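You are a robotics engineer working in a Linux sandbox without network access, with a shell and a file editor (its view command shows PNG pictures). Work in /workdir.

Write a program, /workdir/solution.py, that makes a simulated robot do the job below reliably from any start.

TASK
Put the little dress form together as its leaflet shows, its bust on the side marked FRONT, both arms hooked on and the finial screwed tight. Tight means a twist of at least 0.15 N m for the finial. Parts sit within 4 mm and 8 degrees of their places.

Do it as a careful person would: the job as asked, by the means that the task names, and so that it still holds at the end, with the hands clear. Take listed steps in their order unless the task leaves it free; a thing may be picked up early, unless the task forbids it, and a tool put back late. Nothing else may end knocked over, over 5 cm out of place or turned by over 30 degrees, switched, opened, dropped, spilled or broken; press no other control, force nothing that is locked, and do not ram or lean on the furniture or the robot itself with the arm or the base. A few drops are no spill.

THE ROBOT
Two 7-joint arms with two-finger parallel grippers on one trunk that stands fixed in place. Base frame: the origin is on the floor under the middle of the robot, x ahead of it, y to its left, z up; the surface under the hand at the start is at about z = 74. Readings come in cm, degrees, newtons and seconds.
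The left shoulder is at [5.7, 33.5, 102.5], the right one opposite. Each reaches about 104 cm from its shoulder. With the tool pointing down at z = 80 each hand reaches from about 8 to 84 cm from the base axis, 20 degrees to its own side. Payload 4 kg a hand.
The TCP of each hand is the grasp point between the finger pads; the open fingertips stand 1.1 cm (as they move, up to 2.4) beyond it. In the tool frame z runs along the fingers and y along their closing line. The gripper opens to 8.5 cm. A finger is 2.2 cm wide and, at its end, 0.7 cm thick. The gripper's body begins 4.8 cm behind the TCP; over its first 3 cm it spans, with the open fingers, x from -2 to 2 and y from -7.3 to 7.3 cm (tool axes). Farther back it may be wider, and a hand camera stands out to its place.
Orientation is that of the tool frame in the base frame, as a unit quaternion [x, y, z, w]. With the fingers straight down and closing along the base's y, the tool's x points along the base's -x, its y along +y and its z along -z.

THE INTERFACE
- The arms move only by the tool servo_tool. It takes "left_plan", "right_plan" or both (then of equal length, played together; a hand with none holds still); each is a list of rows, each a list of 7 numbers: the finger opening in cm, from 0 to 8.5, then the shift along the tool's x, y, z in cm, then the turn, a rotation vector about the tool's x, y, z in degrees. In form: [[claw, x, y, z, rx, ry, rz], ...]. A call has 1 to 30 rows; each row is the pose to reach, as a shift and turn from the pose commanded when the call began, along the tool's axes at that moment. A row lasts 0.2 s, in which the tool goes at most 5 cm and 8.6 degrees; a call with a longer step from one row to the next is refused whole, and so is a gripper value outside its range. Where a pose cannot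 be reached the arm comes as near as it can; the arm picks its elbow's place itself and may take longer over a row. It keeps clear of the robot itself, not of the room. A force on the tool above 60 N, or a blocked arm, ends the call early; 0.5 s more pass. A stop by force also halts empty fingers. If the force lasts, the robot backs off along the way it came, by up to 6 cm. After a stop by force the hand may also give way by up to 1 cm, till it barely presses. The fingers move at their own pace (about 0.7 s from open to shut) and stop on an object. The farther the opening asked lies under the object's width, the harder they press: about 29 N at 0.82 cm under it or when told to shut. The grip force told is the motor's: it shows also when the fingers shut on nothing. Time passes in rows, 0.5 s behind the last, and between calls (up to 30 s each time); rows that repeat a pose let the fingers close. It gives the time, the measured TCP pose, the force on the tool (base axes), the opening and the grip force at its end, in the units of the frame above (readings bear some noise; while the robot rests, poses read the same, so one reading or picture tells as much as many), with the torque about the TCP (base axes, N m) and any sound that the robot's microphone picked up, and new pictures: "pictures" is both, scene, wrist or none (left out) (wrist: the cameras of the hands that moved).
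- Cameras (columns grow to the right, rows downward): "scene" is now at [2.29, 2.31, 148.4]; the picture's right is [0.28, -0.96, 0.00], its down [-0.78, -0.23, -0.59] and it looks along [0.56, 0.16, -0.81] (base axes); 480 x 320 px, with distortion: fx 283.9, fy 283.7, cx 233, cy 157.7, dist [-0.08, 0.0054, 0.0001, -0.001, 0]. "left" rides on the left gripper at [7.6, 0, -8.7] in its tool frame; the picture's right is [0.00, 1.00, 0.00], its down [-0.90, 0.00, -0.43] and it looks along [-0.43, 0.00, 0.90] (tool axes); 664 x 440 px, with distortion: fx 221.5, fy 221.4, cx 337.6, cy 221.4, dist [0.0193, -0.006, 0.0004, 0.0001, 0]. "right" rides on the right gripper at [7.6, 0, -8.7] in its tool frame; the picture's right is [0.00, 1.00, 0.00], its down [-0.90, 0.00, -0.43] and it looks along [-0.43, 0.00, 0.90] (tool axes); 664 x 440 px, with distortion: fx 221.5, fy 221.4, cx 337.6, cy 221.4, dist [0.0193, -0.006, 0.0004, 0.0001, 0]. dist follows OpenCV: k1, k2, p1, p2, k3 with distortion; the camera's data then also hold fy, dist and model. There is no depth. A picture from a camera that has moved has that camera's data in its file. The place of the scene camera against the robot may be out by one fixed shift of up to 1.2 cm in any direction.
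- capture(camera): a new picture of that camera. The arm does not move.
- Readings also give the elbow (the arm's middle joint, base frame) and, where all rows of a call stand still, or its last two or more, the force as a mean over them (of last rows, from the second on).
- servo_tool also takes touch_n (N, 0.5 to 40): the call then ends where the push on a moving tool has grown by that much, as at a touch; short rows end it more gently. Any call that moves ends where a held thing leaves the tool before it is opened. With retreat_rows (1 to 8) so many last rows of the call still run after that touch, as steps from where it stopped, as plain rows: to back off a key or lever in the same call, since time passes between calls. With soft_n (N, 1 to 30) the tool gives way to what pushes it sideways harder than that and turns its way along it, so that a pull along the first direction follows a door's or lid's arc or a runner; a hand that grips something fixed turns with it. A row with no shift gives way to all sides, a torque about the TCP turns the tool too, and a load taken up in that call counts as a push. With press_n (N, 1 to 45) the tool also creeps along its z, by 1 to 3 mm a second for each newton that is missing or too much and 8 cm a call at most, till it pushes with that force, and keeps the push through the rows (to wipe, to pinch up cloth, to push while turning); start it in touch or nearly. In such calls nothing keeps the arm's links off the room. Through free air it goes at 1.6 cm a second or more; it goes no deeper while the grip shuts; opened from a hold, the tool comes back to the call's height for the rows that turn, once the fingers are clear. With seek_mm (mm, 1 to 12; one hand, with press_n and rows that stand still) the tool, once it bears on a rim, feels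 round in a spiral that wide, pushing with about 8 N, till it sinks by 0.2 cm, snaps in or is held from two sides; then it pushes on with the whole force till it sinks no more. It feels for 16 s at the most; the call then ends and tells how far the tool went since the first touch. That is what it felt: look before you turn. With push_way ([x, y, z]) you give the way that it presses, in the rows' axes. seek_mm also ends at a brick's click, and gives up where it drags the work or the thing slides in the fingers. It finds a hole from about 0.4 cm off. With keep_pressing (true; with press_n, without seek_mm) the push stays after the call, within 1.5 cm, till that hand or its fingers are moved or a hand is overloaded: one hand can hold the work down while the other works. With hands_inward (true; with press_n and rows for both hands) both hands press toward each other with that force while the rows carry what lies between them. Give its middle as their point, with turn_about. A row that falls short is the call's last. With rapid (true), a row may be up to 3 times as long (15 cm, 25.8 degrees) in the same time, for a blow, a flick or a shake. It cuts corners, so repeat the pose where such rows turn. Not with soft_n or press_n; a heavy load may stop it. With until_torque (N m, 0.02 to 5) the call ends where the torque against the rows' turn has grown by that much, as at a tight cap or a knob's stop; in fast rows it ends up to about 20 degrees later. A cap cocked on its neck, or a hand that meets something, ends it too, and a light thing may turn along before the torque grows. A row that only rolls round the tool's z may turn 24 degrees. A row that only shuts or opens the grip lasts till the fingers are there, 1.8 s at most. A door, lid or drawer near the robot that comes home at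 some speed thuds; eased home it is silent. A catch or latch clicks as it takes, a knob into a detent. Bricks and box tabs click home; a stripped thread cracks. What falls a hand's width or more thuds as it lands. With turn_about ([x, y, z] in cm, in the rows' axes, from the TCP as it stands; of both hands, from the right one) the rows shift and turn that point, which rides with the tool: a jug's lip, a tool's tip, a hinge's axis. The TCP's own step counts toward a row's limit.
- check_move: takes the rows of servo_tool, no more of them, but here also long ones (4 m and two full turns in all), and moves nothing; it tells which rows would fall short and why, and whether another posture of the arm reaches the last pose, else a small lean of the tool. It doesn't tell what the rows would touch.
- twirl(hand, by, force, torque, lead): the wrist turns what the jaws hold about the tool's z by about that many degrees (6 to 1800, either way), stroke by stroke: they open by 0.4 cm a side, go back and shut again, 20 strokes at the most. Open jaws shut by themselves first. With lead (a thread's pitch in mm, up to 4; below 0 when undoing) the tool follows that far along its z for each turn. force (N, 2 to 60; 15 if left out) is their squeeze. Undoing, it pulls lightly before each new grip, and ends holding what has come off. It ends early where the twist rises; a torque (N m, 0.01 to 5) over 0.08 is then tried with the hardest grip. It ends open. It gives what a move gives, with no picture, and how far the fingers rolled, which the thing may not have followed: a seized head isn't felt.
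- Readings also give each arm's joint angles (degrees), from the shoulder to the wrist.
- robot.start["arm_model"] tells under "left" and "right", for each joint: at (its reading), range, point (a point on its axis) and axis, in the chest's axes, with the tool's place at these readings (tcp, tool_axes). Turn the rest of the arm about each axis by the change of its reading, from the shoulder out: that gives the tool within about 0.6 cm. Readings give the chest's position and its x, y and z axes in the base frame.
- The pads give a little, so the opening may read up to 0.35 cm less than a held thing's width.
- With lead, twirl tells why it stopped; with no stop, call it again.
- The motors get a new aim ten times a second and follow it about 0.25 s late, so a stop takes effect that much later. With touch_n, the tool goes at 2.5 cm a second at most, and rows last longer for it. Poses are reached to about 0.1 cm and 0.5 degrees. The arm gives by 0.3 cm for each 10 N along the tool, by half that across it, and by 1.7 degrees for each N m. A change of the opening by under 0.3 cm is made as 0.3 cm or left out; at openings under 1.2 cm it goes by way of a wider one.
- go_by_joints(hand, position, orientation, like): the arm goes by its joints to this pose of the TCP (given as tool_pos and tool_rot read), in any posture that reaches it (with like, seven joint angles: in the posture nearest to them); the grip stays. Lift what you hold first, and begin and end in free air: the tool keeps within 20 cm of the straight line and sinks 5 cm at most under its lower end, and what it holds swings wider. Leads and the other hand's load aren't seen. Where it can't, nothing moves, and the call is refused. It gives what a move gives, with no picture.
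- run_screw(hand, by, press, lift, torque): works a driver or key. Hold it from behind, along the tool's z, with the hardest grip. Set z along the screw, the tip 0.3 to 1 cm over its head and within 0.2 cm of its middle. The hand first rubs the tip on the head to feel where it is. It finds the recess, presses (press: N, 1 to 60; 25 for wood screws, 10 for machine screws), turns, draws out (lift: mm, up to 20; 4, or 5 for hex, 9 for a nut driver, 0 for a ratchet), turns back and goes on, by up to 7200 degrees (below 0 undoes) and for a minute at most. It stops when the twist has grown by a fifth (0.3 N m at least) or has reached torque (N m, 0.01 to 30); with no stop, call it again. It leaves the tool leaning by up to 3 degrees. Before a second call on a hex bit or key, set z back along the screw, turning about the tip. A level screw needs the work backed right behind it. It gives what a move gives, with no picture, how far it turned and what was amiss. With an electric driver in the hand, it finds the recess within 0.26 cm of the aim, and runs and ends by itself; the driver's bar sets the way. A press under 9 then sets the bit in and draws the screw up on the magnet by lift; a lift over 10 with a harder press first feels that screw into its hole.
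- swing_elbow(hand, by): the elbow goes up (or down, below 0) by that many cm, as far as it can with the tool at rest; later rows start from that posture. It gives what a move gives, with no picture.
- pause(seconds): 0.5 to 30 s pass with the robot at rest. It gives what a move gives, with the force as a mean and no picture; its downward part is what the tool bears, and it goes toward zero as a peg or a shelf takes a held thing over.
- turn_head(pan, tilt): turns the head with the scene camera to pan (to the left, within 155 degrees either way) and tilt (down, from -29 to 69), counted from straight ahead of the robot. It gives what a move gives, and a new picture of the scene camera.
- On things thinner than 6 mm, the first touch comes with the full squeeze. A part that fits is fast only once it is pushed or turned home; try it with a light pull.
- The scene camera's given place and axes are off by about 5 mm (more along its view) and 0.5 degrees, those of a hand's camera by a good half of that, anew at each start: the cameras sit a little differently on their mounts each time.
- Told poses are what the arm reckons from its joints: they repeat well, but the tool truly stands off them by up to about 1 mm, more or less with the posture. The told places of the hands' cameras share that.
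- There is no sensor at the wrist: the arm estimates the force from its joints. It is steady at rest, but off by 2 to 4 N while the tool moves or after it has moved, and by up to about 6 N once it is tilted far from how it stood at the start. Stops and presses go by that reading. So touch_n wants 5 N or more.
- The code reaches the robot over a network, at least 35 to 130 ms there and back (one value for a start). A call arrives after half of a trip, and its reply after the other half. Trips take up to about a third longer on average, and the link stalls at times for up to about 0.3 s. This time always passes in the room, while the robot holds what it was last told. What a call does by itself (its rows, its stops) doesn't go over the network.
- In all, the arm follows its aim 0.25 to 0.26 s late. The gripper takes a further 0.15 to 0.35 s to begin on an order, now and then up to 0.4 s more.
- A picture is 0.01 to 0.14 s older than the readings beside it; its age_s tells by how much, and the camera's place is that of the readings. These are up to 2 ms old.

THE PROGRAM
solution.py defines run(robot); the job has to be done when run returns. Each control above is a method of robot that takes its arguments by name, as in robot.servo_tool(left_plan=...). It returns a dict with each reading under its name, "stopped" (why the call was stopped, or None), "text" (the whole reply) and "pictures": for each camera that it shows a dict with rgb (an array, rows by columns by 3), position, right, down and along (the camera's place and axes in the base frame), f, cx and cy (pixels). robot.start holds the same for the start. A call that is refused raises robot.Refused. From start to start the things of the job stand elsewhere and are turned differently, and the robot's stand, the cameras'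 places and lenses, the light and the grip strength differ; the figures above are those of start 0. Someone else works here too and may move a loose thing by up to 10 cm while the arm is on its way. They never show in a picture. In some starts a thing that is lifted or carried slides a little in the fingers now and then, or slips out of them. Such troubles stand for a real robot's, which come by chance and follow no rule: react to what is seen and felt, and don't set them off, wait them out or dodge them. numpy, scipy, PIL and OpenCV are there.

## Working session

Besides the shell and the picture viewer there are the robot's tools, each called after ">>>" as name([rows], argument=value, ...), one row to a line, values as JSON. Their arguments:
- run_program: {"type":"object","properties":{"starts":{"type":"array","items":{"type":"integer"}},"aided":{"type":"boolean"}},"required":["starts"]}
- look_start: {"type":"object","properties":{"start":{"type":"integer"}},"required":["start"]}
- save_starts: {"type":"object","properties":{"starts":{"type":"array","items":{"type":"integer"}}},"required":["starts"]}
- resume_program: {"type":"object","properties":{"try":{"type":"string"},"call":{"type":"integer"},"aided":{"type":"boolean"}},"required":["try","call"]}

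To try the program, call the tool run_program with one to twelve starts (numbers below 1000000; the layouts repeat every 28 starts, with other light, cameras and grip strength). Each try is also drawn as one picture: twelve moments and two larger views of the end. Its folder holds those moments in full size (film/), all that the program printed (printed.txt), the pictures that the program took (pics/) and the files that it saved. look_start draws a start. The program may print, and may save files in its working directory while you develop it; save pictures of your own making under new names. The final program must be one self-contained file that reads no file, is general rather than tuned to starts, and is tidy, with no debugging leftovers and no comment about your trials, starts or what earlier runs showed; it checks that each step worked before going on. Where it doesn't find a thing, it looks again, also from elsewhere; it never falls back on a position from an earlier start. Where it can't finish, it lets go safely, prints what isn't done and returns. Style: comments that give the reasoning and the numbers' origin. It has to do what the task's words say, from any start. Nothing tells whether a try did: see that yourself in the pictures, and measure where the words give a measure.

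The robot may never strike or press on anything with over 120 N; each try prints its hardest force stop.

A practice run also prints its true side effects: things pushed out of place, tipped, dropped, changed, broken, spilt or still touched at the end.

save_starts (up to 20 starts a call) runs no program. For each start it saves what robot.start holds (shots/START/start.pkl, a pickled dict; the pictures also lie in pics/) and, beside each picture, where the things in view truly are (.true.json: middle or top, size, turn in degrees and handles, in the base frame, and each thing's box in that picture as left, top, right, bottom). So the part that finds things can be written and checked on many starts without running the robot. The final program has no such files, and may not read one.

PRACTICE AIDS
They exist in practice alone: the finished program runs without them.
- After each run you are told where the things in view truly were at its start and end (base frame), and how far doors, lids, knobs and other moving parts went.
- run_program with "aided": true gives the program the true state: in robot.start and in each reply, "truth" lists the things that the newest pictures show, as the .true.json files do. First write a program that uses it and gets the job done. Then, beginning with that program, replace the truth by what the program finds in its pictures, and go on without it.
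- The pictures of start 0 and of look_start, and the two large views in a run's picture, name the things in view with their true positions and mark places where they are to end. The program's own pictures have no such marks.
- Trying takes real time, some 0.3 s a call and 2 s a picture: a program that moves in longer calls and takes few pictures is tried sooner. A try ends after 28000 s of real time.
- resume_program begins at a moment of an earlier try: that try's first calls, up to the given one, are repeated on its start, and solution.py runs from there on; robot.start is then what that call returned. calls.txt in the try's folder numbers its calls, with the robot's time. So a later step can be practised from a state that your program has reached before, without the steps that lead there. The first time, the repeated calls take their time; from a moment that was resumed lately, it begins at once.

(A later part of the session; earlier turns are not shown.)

```bash
cd /workdir; cat dev/hooks.py dev/t_main.py dev/lib.py dev/see.py dev/ed.py dev/shapefit.py dev/mont.py; ls runs
```

```text
# ---- development hooks (not part of the final program)
import pickle, time, os, traceback
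np.set_printoptions(precision=2,suppress=True,linewidth=200)
TRUE={'square pole':'pole','hip section':'hip','waist section':'waist','bust section':'bust','padded arm':'arm','neck cap':'cap','finial':'finial','dress form foot':'foot'}
LOG=dict(views=[],fits=[],states={}); TRUTH={}
def note_truth(r):
    T={}
    for t in r.get('truth') or []:
        if t['name'] in TRUE: T.setdefault(TRUE[t['name']],[]).append(t)
    TRUTH.update(T)
def versus(kind,pose):
    if pose is None: return 'LOST'
    m=put(pose,SHAPES[kind].middle); s=f'{m} tilt {angle(pose[:3,2],UP):.1f} yaw {heading(pose[:3,0]):.1f}'
    if kind in TRUTH:
        t=min(TRUTH[kind],key=lambda t:np.linalg.norm(m-t['centre'])); s+=f" | err {m-t['centre']} true yaw {t['yaw']} tilt {t['tilt']}"
    return s
_call=Rig.call; NCALL=[0]; T0=time.process_time()
def call(self,control,**a):
    r=_call(self,control,**a); NCALL[0]+=1; note_truth(r); self.time=r.get('time_s',getattr(self,'time',0)); self.last=r
    if r.get('stopped'): print(f'  [{NCALL[0]}] {control} stopped:',r['stopped'][:210],{h.name:h.force for h in self.hands.values()})
    for line in r.get('text','').splitlines():
        if any(s in line for s in ('sound','heard','click','thud','crack')): print(f'  [{NCALL[0]}] TEXT',line[:200])
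    return r
Rig.call=call
_view_of=Rig.view_of
def view_of(self,hand,picture):
    v=_view_of(self,hand,picture); v.id=len(LOG['views'])
    LOG['views'].append(dict(pic=dict(picture,position=v.told[:3,3].copy()),hand=hand.name,tool=hand.tool,gap=hand.gap,mount=hand.mount.copy(),call=NCALL[0],truth=dict(TRUTH),
        loads=[(h.load.kind,h.tool@h.held) for h in self.hands.values() if h.load],other=(self.other(hand).tool,self.other(hand).gap),known={t.name:t.pose for t in self.things.values()}))
    return v
Rig.view_of=view_of
def note(self,what,thing,*d):
    if isinstance(d[0],Fit):
        f=d[0]; LOG['fits'].append(dict(what=what,name=thing.name,kind=thing.kind,pose=f.pose,view=len(LOG['views'])-1,support=f.support))
        if what!='recheck' or f.support<0.6 or f.slack[0]>0.2:
            print(f'  [{NCALL[0]}|v{len(LOG["views"])-1}] {what} {thing.name}: sup {f.support:.2f}/{f.seen} ch {f.change}',versus(thing.kind,f.pose))
    else: print(f'  [{NCALL[0]}] {what} {thing.name}:',*[np.round(x,2) if not isinstance(x,str) else x for x in d])
Watch.note=note
def show(x):
    if isinstance(x,(Hand,Thing)): return x.name
    if isinstance(x,Grasp): return f'G(w{x.width} c{x.cost:.1f} {x.final})'
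    if isinstance(x,Seat): return f'Seat({x.host.name} {heading(x.offset[:3,0]):.0f})'
    if isinstance(x,np.ndarray) and x.shape==(4,4): return f'<{x[:3,3].round(1)} head {heading(x[:3,2]):.0f} tilt {angle(x[:3,2],-UP):.0f} cam {"up" if x[2,0]>0 else "down"}>'
    return str(x)[:30]
def traced(cls,name):
    f=getattr(cls,name)
    def g(self,*a,**k):
        print(f'[{NCALL[0]} t={getattr(self,"time",0):.0f} cpu={time.process_time()-T0:.0f}] {name}',*[show(x) for x in (a[:2] if name=='go_to' else a)])
        return f(self,*a,**k)
    setattr(cls,name,g)
for _n in ('pick','put_down','hand_over','insert','find_lost','park','go_to'): traced(Fitter,_n)
def state_of(w):
    return dict(things={n:(t.pose,t.fitted) for n,t in w.things.items()},room=dict(w.room.__dict__),call=NCALL[0],
        hands={n:dict(mount=h.mount.copy(),aim=h.aim,opening=h.opening,load=h.load and h.load.name,held=h.held,width=h.width,final=h.final,joints=h.joints,tool=h.tool,gap=h.gap) for n,h in w.hands.items()})
def restore(cls,robot,start,S):
    real=getattr(robot,'start',None)
    class Fake: pass
    f=Fake(); f.start=start; w=cls(f); w.robot=robot; w.start0=start
    for n,(p,fit) in S['things'].items(): w.things[n].pose=None if p is None else clean(p); w.things[n].fitted=fit
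    w.room=Room.__new__(Room); w.room.__dict__.update(S['room'])
    for n,d in S['hands'].items():
        h=w.hands[n]; h.__dict__.update(d); h.load=d['load'] and w.things[d['load']]
    NCALL[0]=S['call']; return w
_advance=Fitter.advance
def advance(self,thing):
    LOG['states'][NCALL[0]]=state_of(self); print(f'== state {NCALL[0]}: {thing.name}')
    return _advance(self,thing)
Fitter.advance=advance
def dump(w=None):
    if w is not None and w.room: LOG['states'][NCALL[0]]=state_of(w); print('== end state',NCALL[0])
    for v in LOG['views']:
        if not isinstance(v['pic']['rgb'],bytes): v['pic']['rgb']=cv2.imencode('.png',v['pic']['rgb'])[1].tobytes()
    pickle.dump(LOG,open('log.pkl','wb'))
def begin(cls,robot,resume=None):
    if resume:
        L=pickle.load(open(f'/workdir/runs/{resume[0]}/log.pkl','rb')); LOG['start']=L['start']
        return restore(cls,robot,L['start'],L['states'][resume[1]])
    LOG['start']=dict(robot.start); note_truth(robot.start); w=cls(robot); w.survey()
    for th in w.things.values(): print(th.name,versus(th.kind,th.pose))
    print({h.name:h.mount for h in w.hands.values()},'back',w.room.back,'left',w.room.left,len(w.room.clutter))
    return w
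def run(robot):
    w=None
    try:
        w=begin(Fitter,robot,RESUME)
        for name in ORDER[:UPTO]:
            for k in range(8):
                if w.things[name].fitted: break
                try: w.advance(w.things[name])
                except (Slipped,Moved) as e: print('TROUBLE',e)
    except Exception: traceback.print_exc(file=__import__('sys').stdout)
    finally: dump(w)
import glob,pickle,sys,time
sys.path.insert(0,'dev')
for _f in sorted(glob.glob('src/*.py')): exec(compile(open(_f).read(),_f,'exec'))
from mont import *
np.set_printoptions(precision=2,suppress=True,linewidth=200)
def load_log(d):
    L=pickle.load(open(d+'/log.pkl','rb'))
    for v in L['views']: v['pic']['rgb']=cv2.imdecode(np.frombuffer(v['pic']['rgb'],np.uint8),1)
    return L
def as_view(v,mount=None):
    w=View(v['pic'],v['mount'] if mount is None else mount,v['tool'],v['gap'])
    w.hides=[(hand_at(v['gap'],with_camera=False),v['tool']),(hand_at(v['other'][1]),v['other'][0])]
    return w
"""see.py RUN view-ids... : pictures with the outlines of what the program believed just after"""
exec(open('dev/lib.py').read())
d=glob.glob('runs/'+sys.argv[1]+'*')[0]; L=load_log(d); ims=[]
zoom=[a for a in sys.argv[2:] if a.startswith('z')]; raw='raw' in sys.argv
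for a in sys.argv[2:]:
    if not a.isdigit(): continue
    i=int(a); v=L['views'][i]; w=as_view(v)
    S={n:(SHAPES[n.split()[0]],p) for n,p in v['known'].items() if p is not None}
    for k,p in v['loads']: S['load']=(SHAPES[k],p)
    for f in L['fits']:
        if f['view'] in (i,i+1) and f['what'] in('load','host','recheck','in hand') and (f['view']==i or f['what']!='recheck'): S['load' if f['what'] in('load','in hand') else f['name']]=(SHAPES[f['kind']],f['pose'])
    draws=[]
    for n,(s,p) in S.items():
        o=outline(w,s,p,[x for m,x in S.items() if m!=n],spacing=4)
        if len(o) and not raw:
            px=w.project(put(p,o[:,:3]))[0]; m,c=find_edges(w,px,o[:,3:5],o[:,5],3); draws.append((px,px+m[:,None]*o[:,3:5],c))
    crop=tuple(map(int,zoom[0][1:].split(','))) if zoom else (0,0,664,440)
    im=overlay(w.rgb,draws,crop=crop,size=(900,620) if len(sys.argv)<8 else (664,440))
    if v['tool'][2,0]>0: im=im[::-1,::-1]
    ims.append(label(im,f"{i} {v['hand']} call {v['call']}"))
montage(ims,2 if len(ims)<5 else 3,'pics/see.png')
def sub(p,a,b):
    p='/workdir/'+p; s=open(p).read(); assert s.count(a)>=1,(p,a); open(p,'w').write(s.replace(a,b))
import sys,pickle; sys.path.insert(0,'dev')
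from mont import montage,label
for f in('00_head','10_solid','20_view'): exec(open(f'src/{f}.py').read())
np.set_printoptions(precision=3,suppress=True,linewidth=170)
P0=dict(
 foot=[5.7,5.8,5.8,5.55,0.85,1.2,2.3,1.9,1.6,1.8,2.6,0.58,2.9,4.6,2.0],
 pole=[0.5,1.9,1.15,0.8,2.65,1.08,3.7,0.82,5.0,1.7,5.55,6.1,21.2,21.4,0.25,23.2,2.3],
 hip=[2.5,3.85,2.62,3.95,2.6,3.9,2.45,3.55,2.2,3.15,2.5,0.6,4.6],
 waist=[2.2,3.15,2.0,2.85,2.2,3.15,2.5,0.6,2.6],
 bust=[2.2,3.15,2.45,3.45,2.5,3.5,2.2,3.45,1.8,3.25,1.6,2.8,1.35,1.6,1.3,1.4,1.25,1.3,2.5,3.85,0.6,4.2,5.8,0.36,3.1,1.3,2.7,0.6,8.0],
 arm=[1.55,0.9,0.88,0.75,0.72,0.63,0.58,0.4,0.3,1.35,0.55,0.85,0.9,1.0,-9.35,0.9],
 cap=[1.3,1.0,0.3],
 finial=[0.85,0.6,0.65,1.25,1.25,1.25,1.9,1.0,2.25,0.18,2.9],
 finger=[1.1,0.0,0.7,1.1,0.5])
def build(n,p):
    if n=='foot':
        return turned(WOOD,[(0,p[0]),(0.2,p[1]),(p[4],p[2]),(p[5],p[3])],count=48)+turned(WOOD,[(p[5],p[6]),(p[8],p[7]),(p[10],p[9])],[1])+hole(square(p[10],p[11]))+[(BRASS,box((p[12],p[13]),(-p[14],p[14]),(p[5],p[5]+.03)))]
    if n=='pole':
        return stack(STEEL,[square(0,p[0]-.15),square(.15,p[0]),square(p[1],p[0])])+turned(WOOD,[(p[1],p[2]),(p[16],p[2]),(p[4],p[3]),(p[6],p[5]),(p[8],p[7]),(p[10],p[9]),(p[11],p[9])],[2,4],24)+stack(STEEL,[square(p[11],p[0]),square(p[12],p[0]),square(p[13],p[0]-.2)])+turned(STEEL,[(p[13],p[14]),(p[15]-.2,p[14]),(p[15],.1)],count=12)
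    if n=='hip': return stack(FABRIC,[ring(z,p[2*i],p[2*i+1],p[10]) for i,z in enumerate((0,1.0,2.0,3.3,p[12]))])+hole(square(p[12],p[11]))
    if n=='waist': return stack(FABRIC,[ring(z,p[2*i],p[2*i+1],p[6]) for i,z in enumerate((0,1.3,p[8]))],[1])+hole(square(p[8],p[7]))
    if n=='bust':
        o=stack(FABRIC,[ring(z,p[2*i],p[2*i+1],p[18] if i<6 else 2) for i,z in enumerate((0,1.4,2.7,4.2,5.5,6.3,7.0,7.3,p[28]))],[6])+hole(square(p[28],p[27]))
        for s in(-1,1):
            o+=[(BRASS,box((-p[20],p[20]),(s*p[19]-p[20],s*p[19]+p[20]),(p[21],p[22])))]+hole(square(p[22],p[23])+[0,s*p[19],0])
            o+=[(FABRIC,np.vstack([ring(0,r*1.25,r,count=12)[:,[2,1,0]]+[x,s*p[25],p[26]] for x,r in((1.7,1.3),(p[24]-.35,.65),(p[24],.2))]))]
        return o
    if n=='arm':
        limb=[r+[0,p[0],0] for r in(ring(z,r,count=20) for z,r in((p[14],p[7]*.6),(p[14]+.25,p[7]+.1),(-8.3,p[6]),(-7,p[5]),(-5,p[4]),(-3.8,p[3]),(-1.5,p[2]),(0.15,p[1]),(p[15],.3)))]
        return stack(FABRIC,limb,[5])+[(FABRIC,np.vstack([box((-p[11],p[11]),(-p[10],p[0]),(0,p[12]-.1)),box((-.4,.4),(.4,.8),(p[13],))]))]+stack(BRASS,[square(-p[9],p[8]-.13),square(-p[9]+.18,p[8]),square(0,p[8])])
    if n=='cap': return turned(WOOD,[(0,p[0]),(p[1],p[0])])+hole(ring(p[1],p[2],count=16))
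    if n=='finial': return turned(BRASS,[(0,p[0]),(.3,p[0]),(p[2],p[1]),(p[4],p[3]),(p[6],p[5]),(p[8],p[7]),(p[10],p[9])],[2])
    if n=='finger': return [(RUBBER,np.vstack([box((-p[0],p[0]),(s*(4.265+p[1]),s*(4.265+p[1]+p[2])),(p[3]-3.75,p[3]-.3)),box((-p[0]+.15,p[0]-.15),(s*(4.265+p[1]),s*(4.265+p[1]+p[4])),(p[3],))])) for s in(-1,1)]
def lying(c,yaw,tilt): return shift(*c)@turn(z=yaw)@turn(x=tilt)
objs=[['foot',shift(63.5,0,74)@turn(z=180)],['hip',shift(76,12.6,74)@turn(z=9)],['waist',shift(74.6,-.9,74)@turn(z=13)],
 ['bust',shift(47.8,-1.1,74)@turn(z=20)@shift(x=-.3)],['cap',shift(60.9,13.8,74)],['finial',shift(65,-28.1,74)],
 ['pole',lying([43.4,15.4,75.3],-52,95)@shift(z=-11.6)],
 ['arm',lying([51,-12.4,74.7],-66,88)@turn(z=-90)@shift(0,-.95,4.2)],['arm',lying([66.1,-15.6,74.7],-84,88)@turn(z=-90)@shift(0,-.95,4.2)]]
mounts={'left':np.zeros(6),'right':np.zeros(6)}
views=[]
for r in('005','008'):
    for s in pickle.load(open(f'runs/{r}_start12/shots.pkl','rb')):
        v=View(s,mounts[s['cam']]); v.hand=s['cam']; v.own=np.zeros(6); v.told0=v.told.copy(); views.append(v)
        if 'tool' in s:
            T=shift(*s['tool'][0]); T[:3,:3]=s['tool'][1]; v.tool=T
CAM={h:from_six(np.mean([six(inv(v.tool)@v.told) for v in views if v.tool is not None and v.hand==h],0)) for h in mounts}
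for h in mounts: print(h,six(CAM[h]),np.std([six(inv(v.tool)@v.told) for v in views if v.tool is not None and v.hand==h],0))
P={k:np.array(v,float) for k,v in P0.items()}
knuckles=Solid([(RUBBER,box((-2,2),(-7.3,7.3),(-8,-2.4)))]+[(RUBBER,box((-.9,.9),(s*4.9,s*5.6),(-2.6,.5))) for s in(-1,1)])
def solve(reach,shape):
    S={n:Solid(build(n,P[n])) for n in P}
    idx={};N=0
    def add(k,n):
        nonlocal N; idx[k]=slice(N,N+n); N+=n
    for n in P: add(n,len(P[n]))
    for i in range(len(objs)): add(('o',i),6)
    for h in mounts: add(h,6)
    for i in range(len(views)): add(('v',i),6)
    H=np.zeros((N,N)); g=np.zeros(N); stat={}
    DV={n:[[(b[1]-a[1])/1e-3 for a,b in zip(build(n,P[n]),build(n,P[n]+1e-3*e))] for e in np.eye(len(P[n]))] for n in P}
    for vi,v in enumerate(views):
        tool=v.told@inv(CAM[v.hand]); v.draw=[]
        allo=[(n,T) for n,T in objs]+[('finger',tool)]
        for oi,(n,T) in enumerate(allo):
            c=put(inv(v.pose)@T,S[n].middle)
            if n!='finger' and (c[2]<3 or np.linalg.norm(c)>30): continue
            v.hides=[(knuckles,tool)]
            f=outline(v,S[n],T,[(S[m],U) for j,(m,U) in enumerate(allo) if j!=oi])
            if len(f)<5: continue
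            X=put(T,f[:,:3]); u=v.project(X)[0]; off,w=find_edges(v,u,f[:,3:5],f[:,5],reach)
            v.draw.append((u,u+f[:,3:5]*off[:,None],w))
            Y=put(inv(v.pose),X); nn=f[:,3:5]
            gc=v.focus[0]*np.c_[nn/Y[:,2:],-(nn*Y[:,:2]).sum(1)/Y[:,2]**2]
            go=gc@v.pose[:3,:3].T@T[:3,:3]
            Jc=-np.c_[gc,np.radians(np.cross(Y,gc))]
            cols=[np.arange(N)[idx[v.hand]]]; J=[Jc]
            if n!='finger':
                J+=[np.c_[go,np.radians(np.cross(f[:,:3],go))],Jc]; cols+=[np.arange(N)[idx[('o',oi)]],np.arange(N)[idx[('v',vi)]]]
            Js=np.zeros((len(f),len(P[n])))
            for k in np.unique(f[:,6]).astype(int):
                r=f[:,6]==k; a=f[r,7].astype(int); b=f[r,8].astype(int); t=f[r,9:10]
                for j in range(len(P[n])): Js[r,j]=((DV[n][j][k][a]*(1-t)+DV[n][j][k][b]*t)*go[r]).sum(1)
            J=np.hstack(J+[Js]); cols=np.concatenate(cols+[np.arange(N)[idx[n]]])
            W=w/(1+(off/(reach*.22))**2)**2*(0.1 if n=='finger' else 1)
            H[np.ix_(cols,cols)]+=J.T@(J*W[:,None]); g[cols]+=J.T@(W*off)
            stat.setdefault(n,[]).extend(abs(off[w>.5]))
    def prior(k,sig,cur):
        i=np.arange(N)[idx[k]]; w=1/np.asarray(sig,float)**2*np.ones(len(i)); H[i,i]+=w; g[i]-=w*cur
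    for n in P: prior(n,0.05 if shape else 1e-4,P[n]-P0[n])
    prior('finger',[1e-3,1,1,1,1],P['finger']-P0['finger'])
    for n,j in(('foot',10),('hip',12),('waist',8),('bust',28),('pole',15),('cap',1),('finial',10)):
        s=np.full(len(P[n]),10.); s[j]=.003; prior(n,s,P[n]-P0[n])
    for h in mounts: prior(h,[.3]*3+[.4]*3,mounts[h])
    for i,v in enumerate(views): prior(('v',i),[.02]*3+[.05]*3,v.own)
    for i,(n,T) in enumerate(objs):
        if n in('pole','arm'): prior(('o',i),[1,1,1,3,3,1],0)
        else: prior(('o',i),[1,1,.03,.01,.01,3],np.r_[0,0,T[2,3]-74,0,0,0])
    d=np.linalg.solve(H,g)
    for n in P: P[n]+=d[idx[n]]
    for h in mounts: mounts[h]+=d[idx[h]]
    for i,v in enumerate(views): v.own+=d[idx[('v',i)]]; v.told=v.told0@from_six(v.own)
    for i,o in enumerate(objs): o[1]=o[1]@from_six(d[idx[('o',i)]])
    print(reach,{k:round(float(np.median(x)),2) for k,x in stat.items()},mounts)
if __name__=='__main__':
    for reach,shape in((10,0),(10,0),(8,0),(6,0),(5,1),(4,1),(4,1),(3,1),(3,1),(3,1),(2,1),(2,1)): solve(reach,shape)
    for n in P: print(n,P[n].round(2).tolist())
    for n,T in objs: print(n,T[:3,3],T[:3,2],T[:3,0])
    print(np.std([v.own for v in views],0))
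    pickle.dump([(v.rgb.astype(np.uint8),v.draw) for v in views],open('dev/draw.pkl','wb'))
import pickle,cv2,numpy as np,sys
def montage(ims,cols,path):
    h=max(i.shape[0] for i in ims); w=max(i.shape[1] for i in ims)
    rows=(len(ims)+cols-1)//cols
    M=np.zeros((rows*h,cols*w,3),np.uint8)
    for k,i in enumerate(ims):
        if i.ndim==2: i=np.dstack([i]*3)
        M[(k//cols)*h:(k//cols)*h+i.shape[0],(k%cols)*w:(k%cols)*w+i.shape[1]]=i
    cv2.imwrite(path,M[:,:,::-1])
def label(im,t):
    im=np.ascontiguousarray(im); cv2.putText(im,str(t),(4,16),0,0.55,(255,255,0),1,cv2.LINE_AA); return im
def overlay(rgb,draws,k=3,crop=None,gamma=0.8,pad=12,size=None):
    if crop is None:
        a=np.vstack([d[0] for d in draws]); crop=(*np.maximum(0,a.min(0)-pad).astype(int),*(a.max(0)+pad).astype(int))
    x0,y0,x1,y1=crop; sub=np.asarray(rgb)[y0:y1,x0:x1]
    if size: k=min(size[0]/sub.shape[1],size[1]/sub.shape[0],8)
    im=cv2.resize((255*(sub/255.)**gamma).astype(np.uint8),None,fx=k,fy=k,interpolation=cv2.INTER_CUBIC)
    for u,m,w in draws:
        for a,b,c in zip(u,m,w):
            A=tuple(np.round(((a-[x0,y0]+.5)*k-.5)*8).astype(int).tolist()); B=tuple(np.round(((b-[x0,y0]+.5)*k-.5)*8).astype(int).tolist())
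            if c>.3: cv2.line(im,A,B,(0,0,255),1,cv2.LINE_AA,3)
            cv2.circle(im,A,7,(255,0,0) if c>.3 else (255,255,0),-1,cv2.LINE_AA,3)
    return im[::-1,::-1]
002_start1
004_start12
005_start12
006_start12
007_start12
008_start12
009_start11
009_start12
010_start11
010_start12
011_start12
012_start12
013_start12
```

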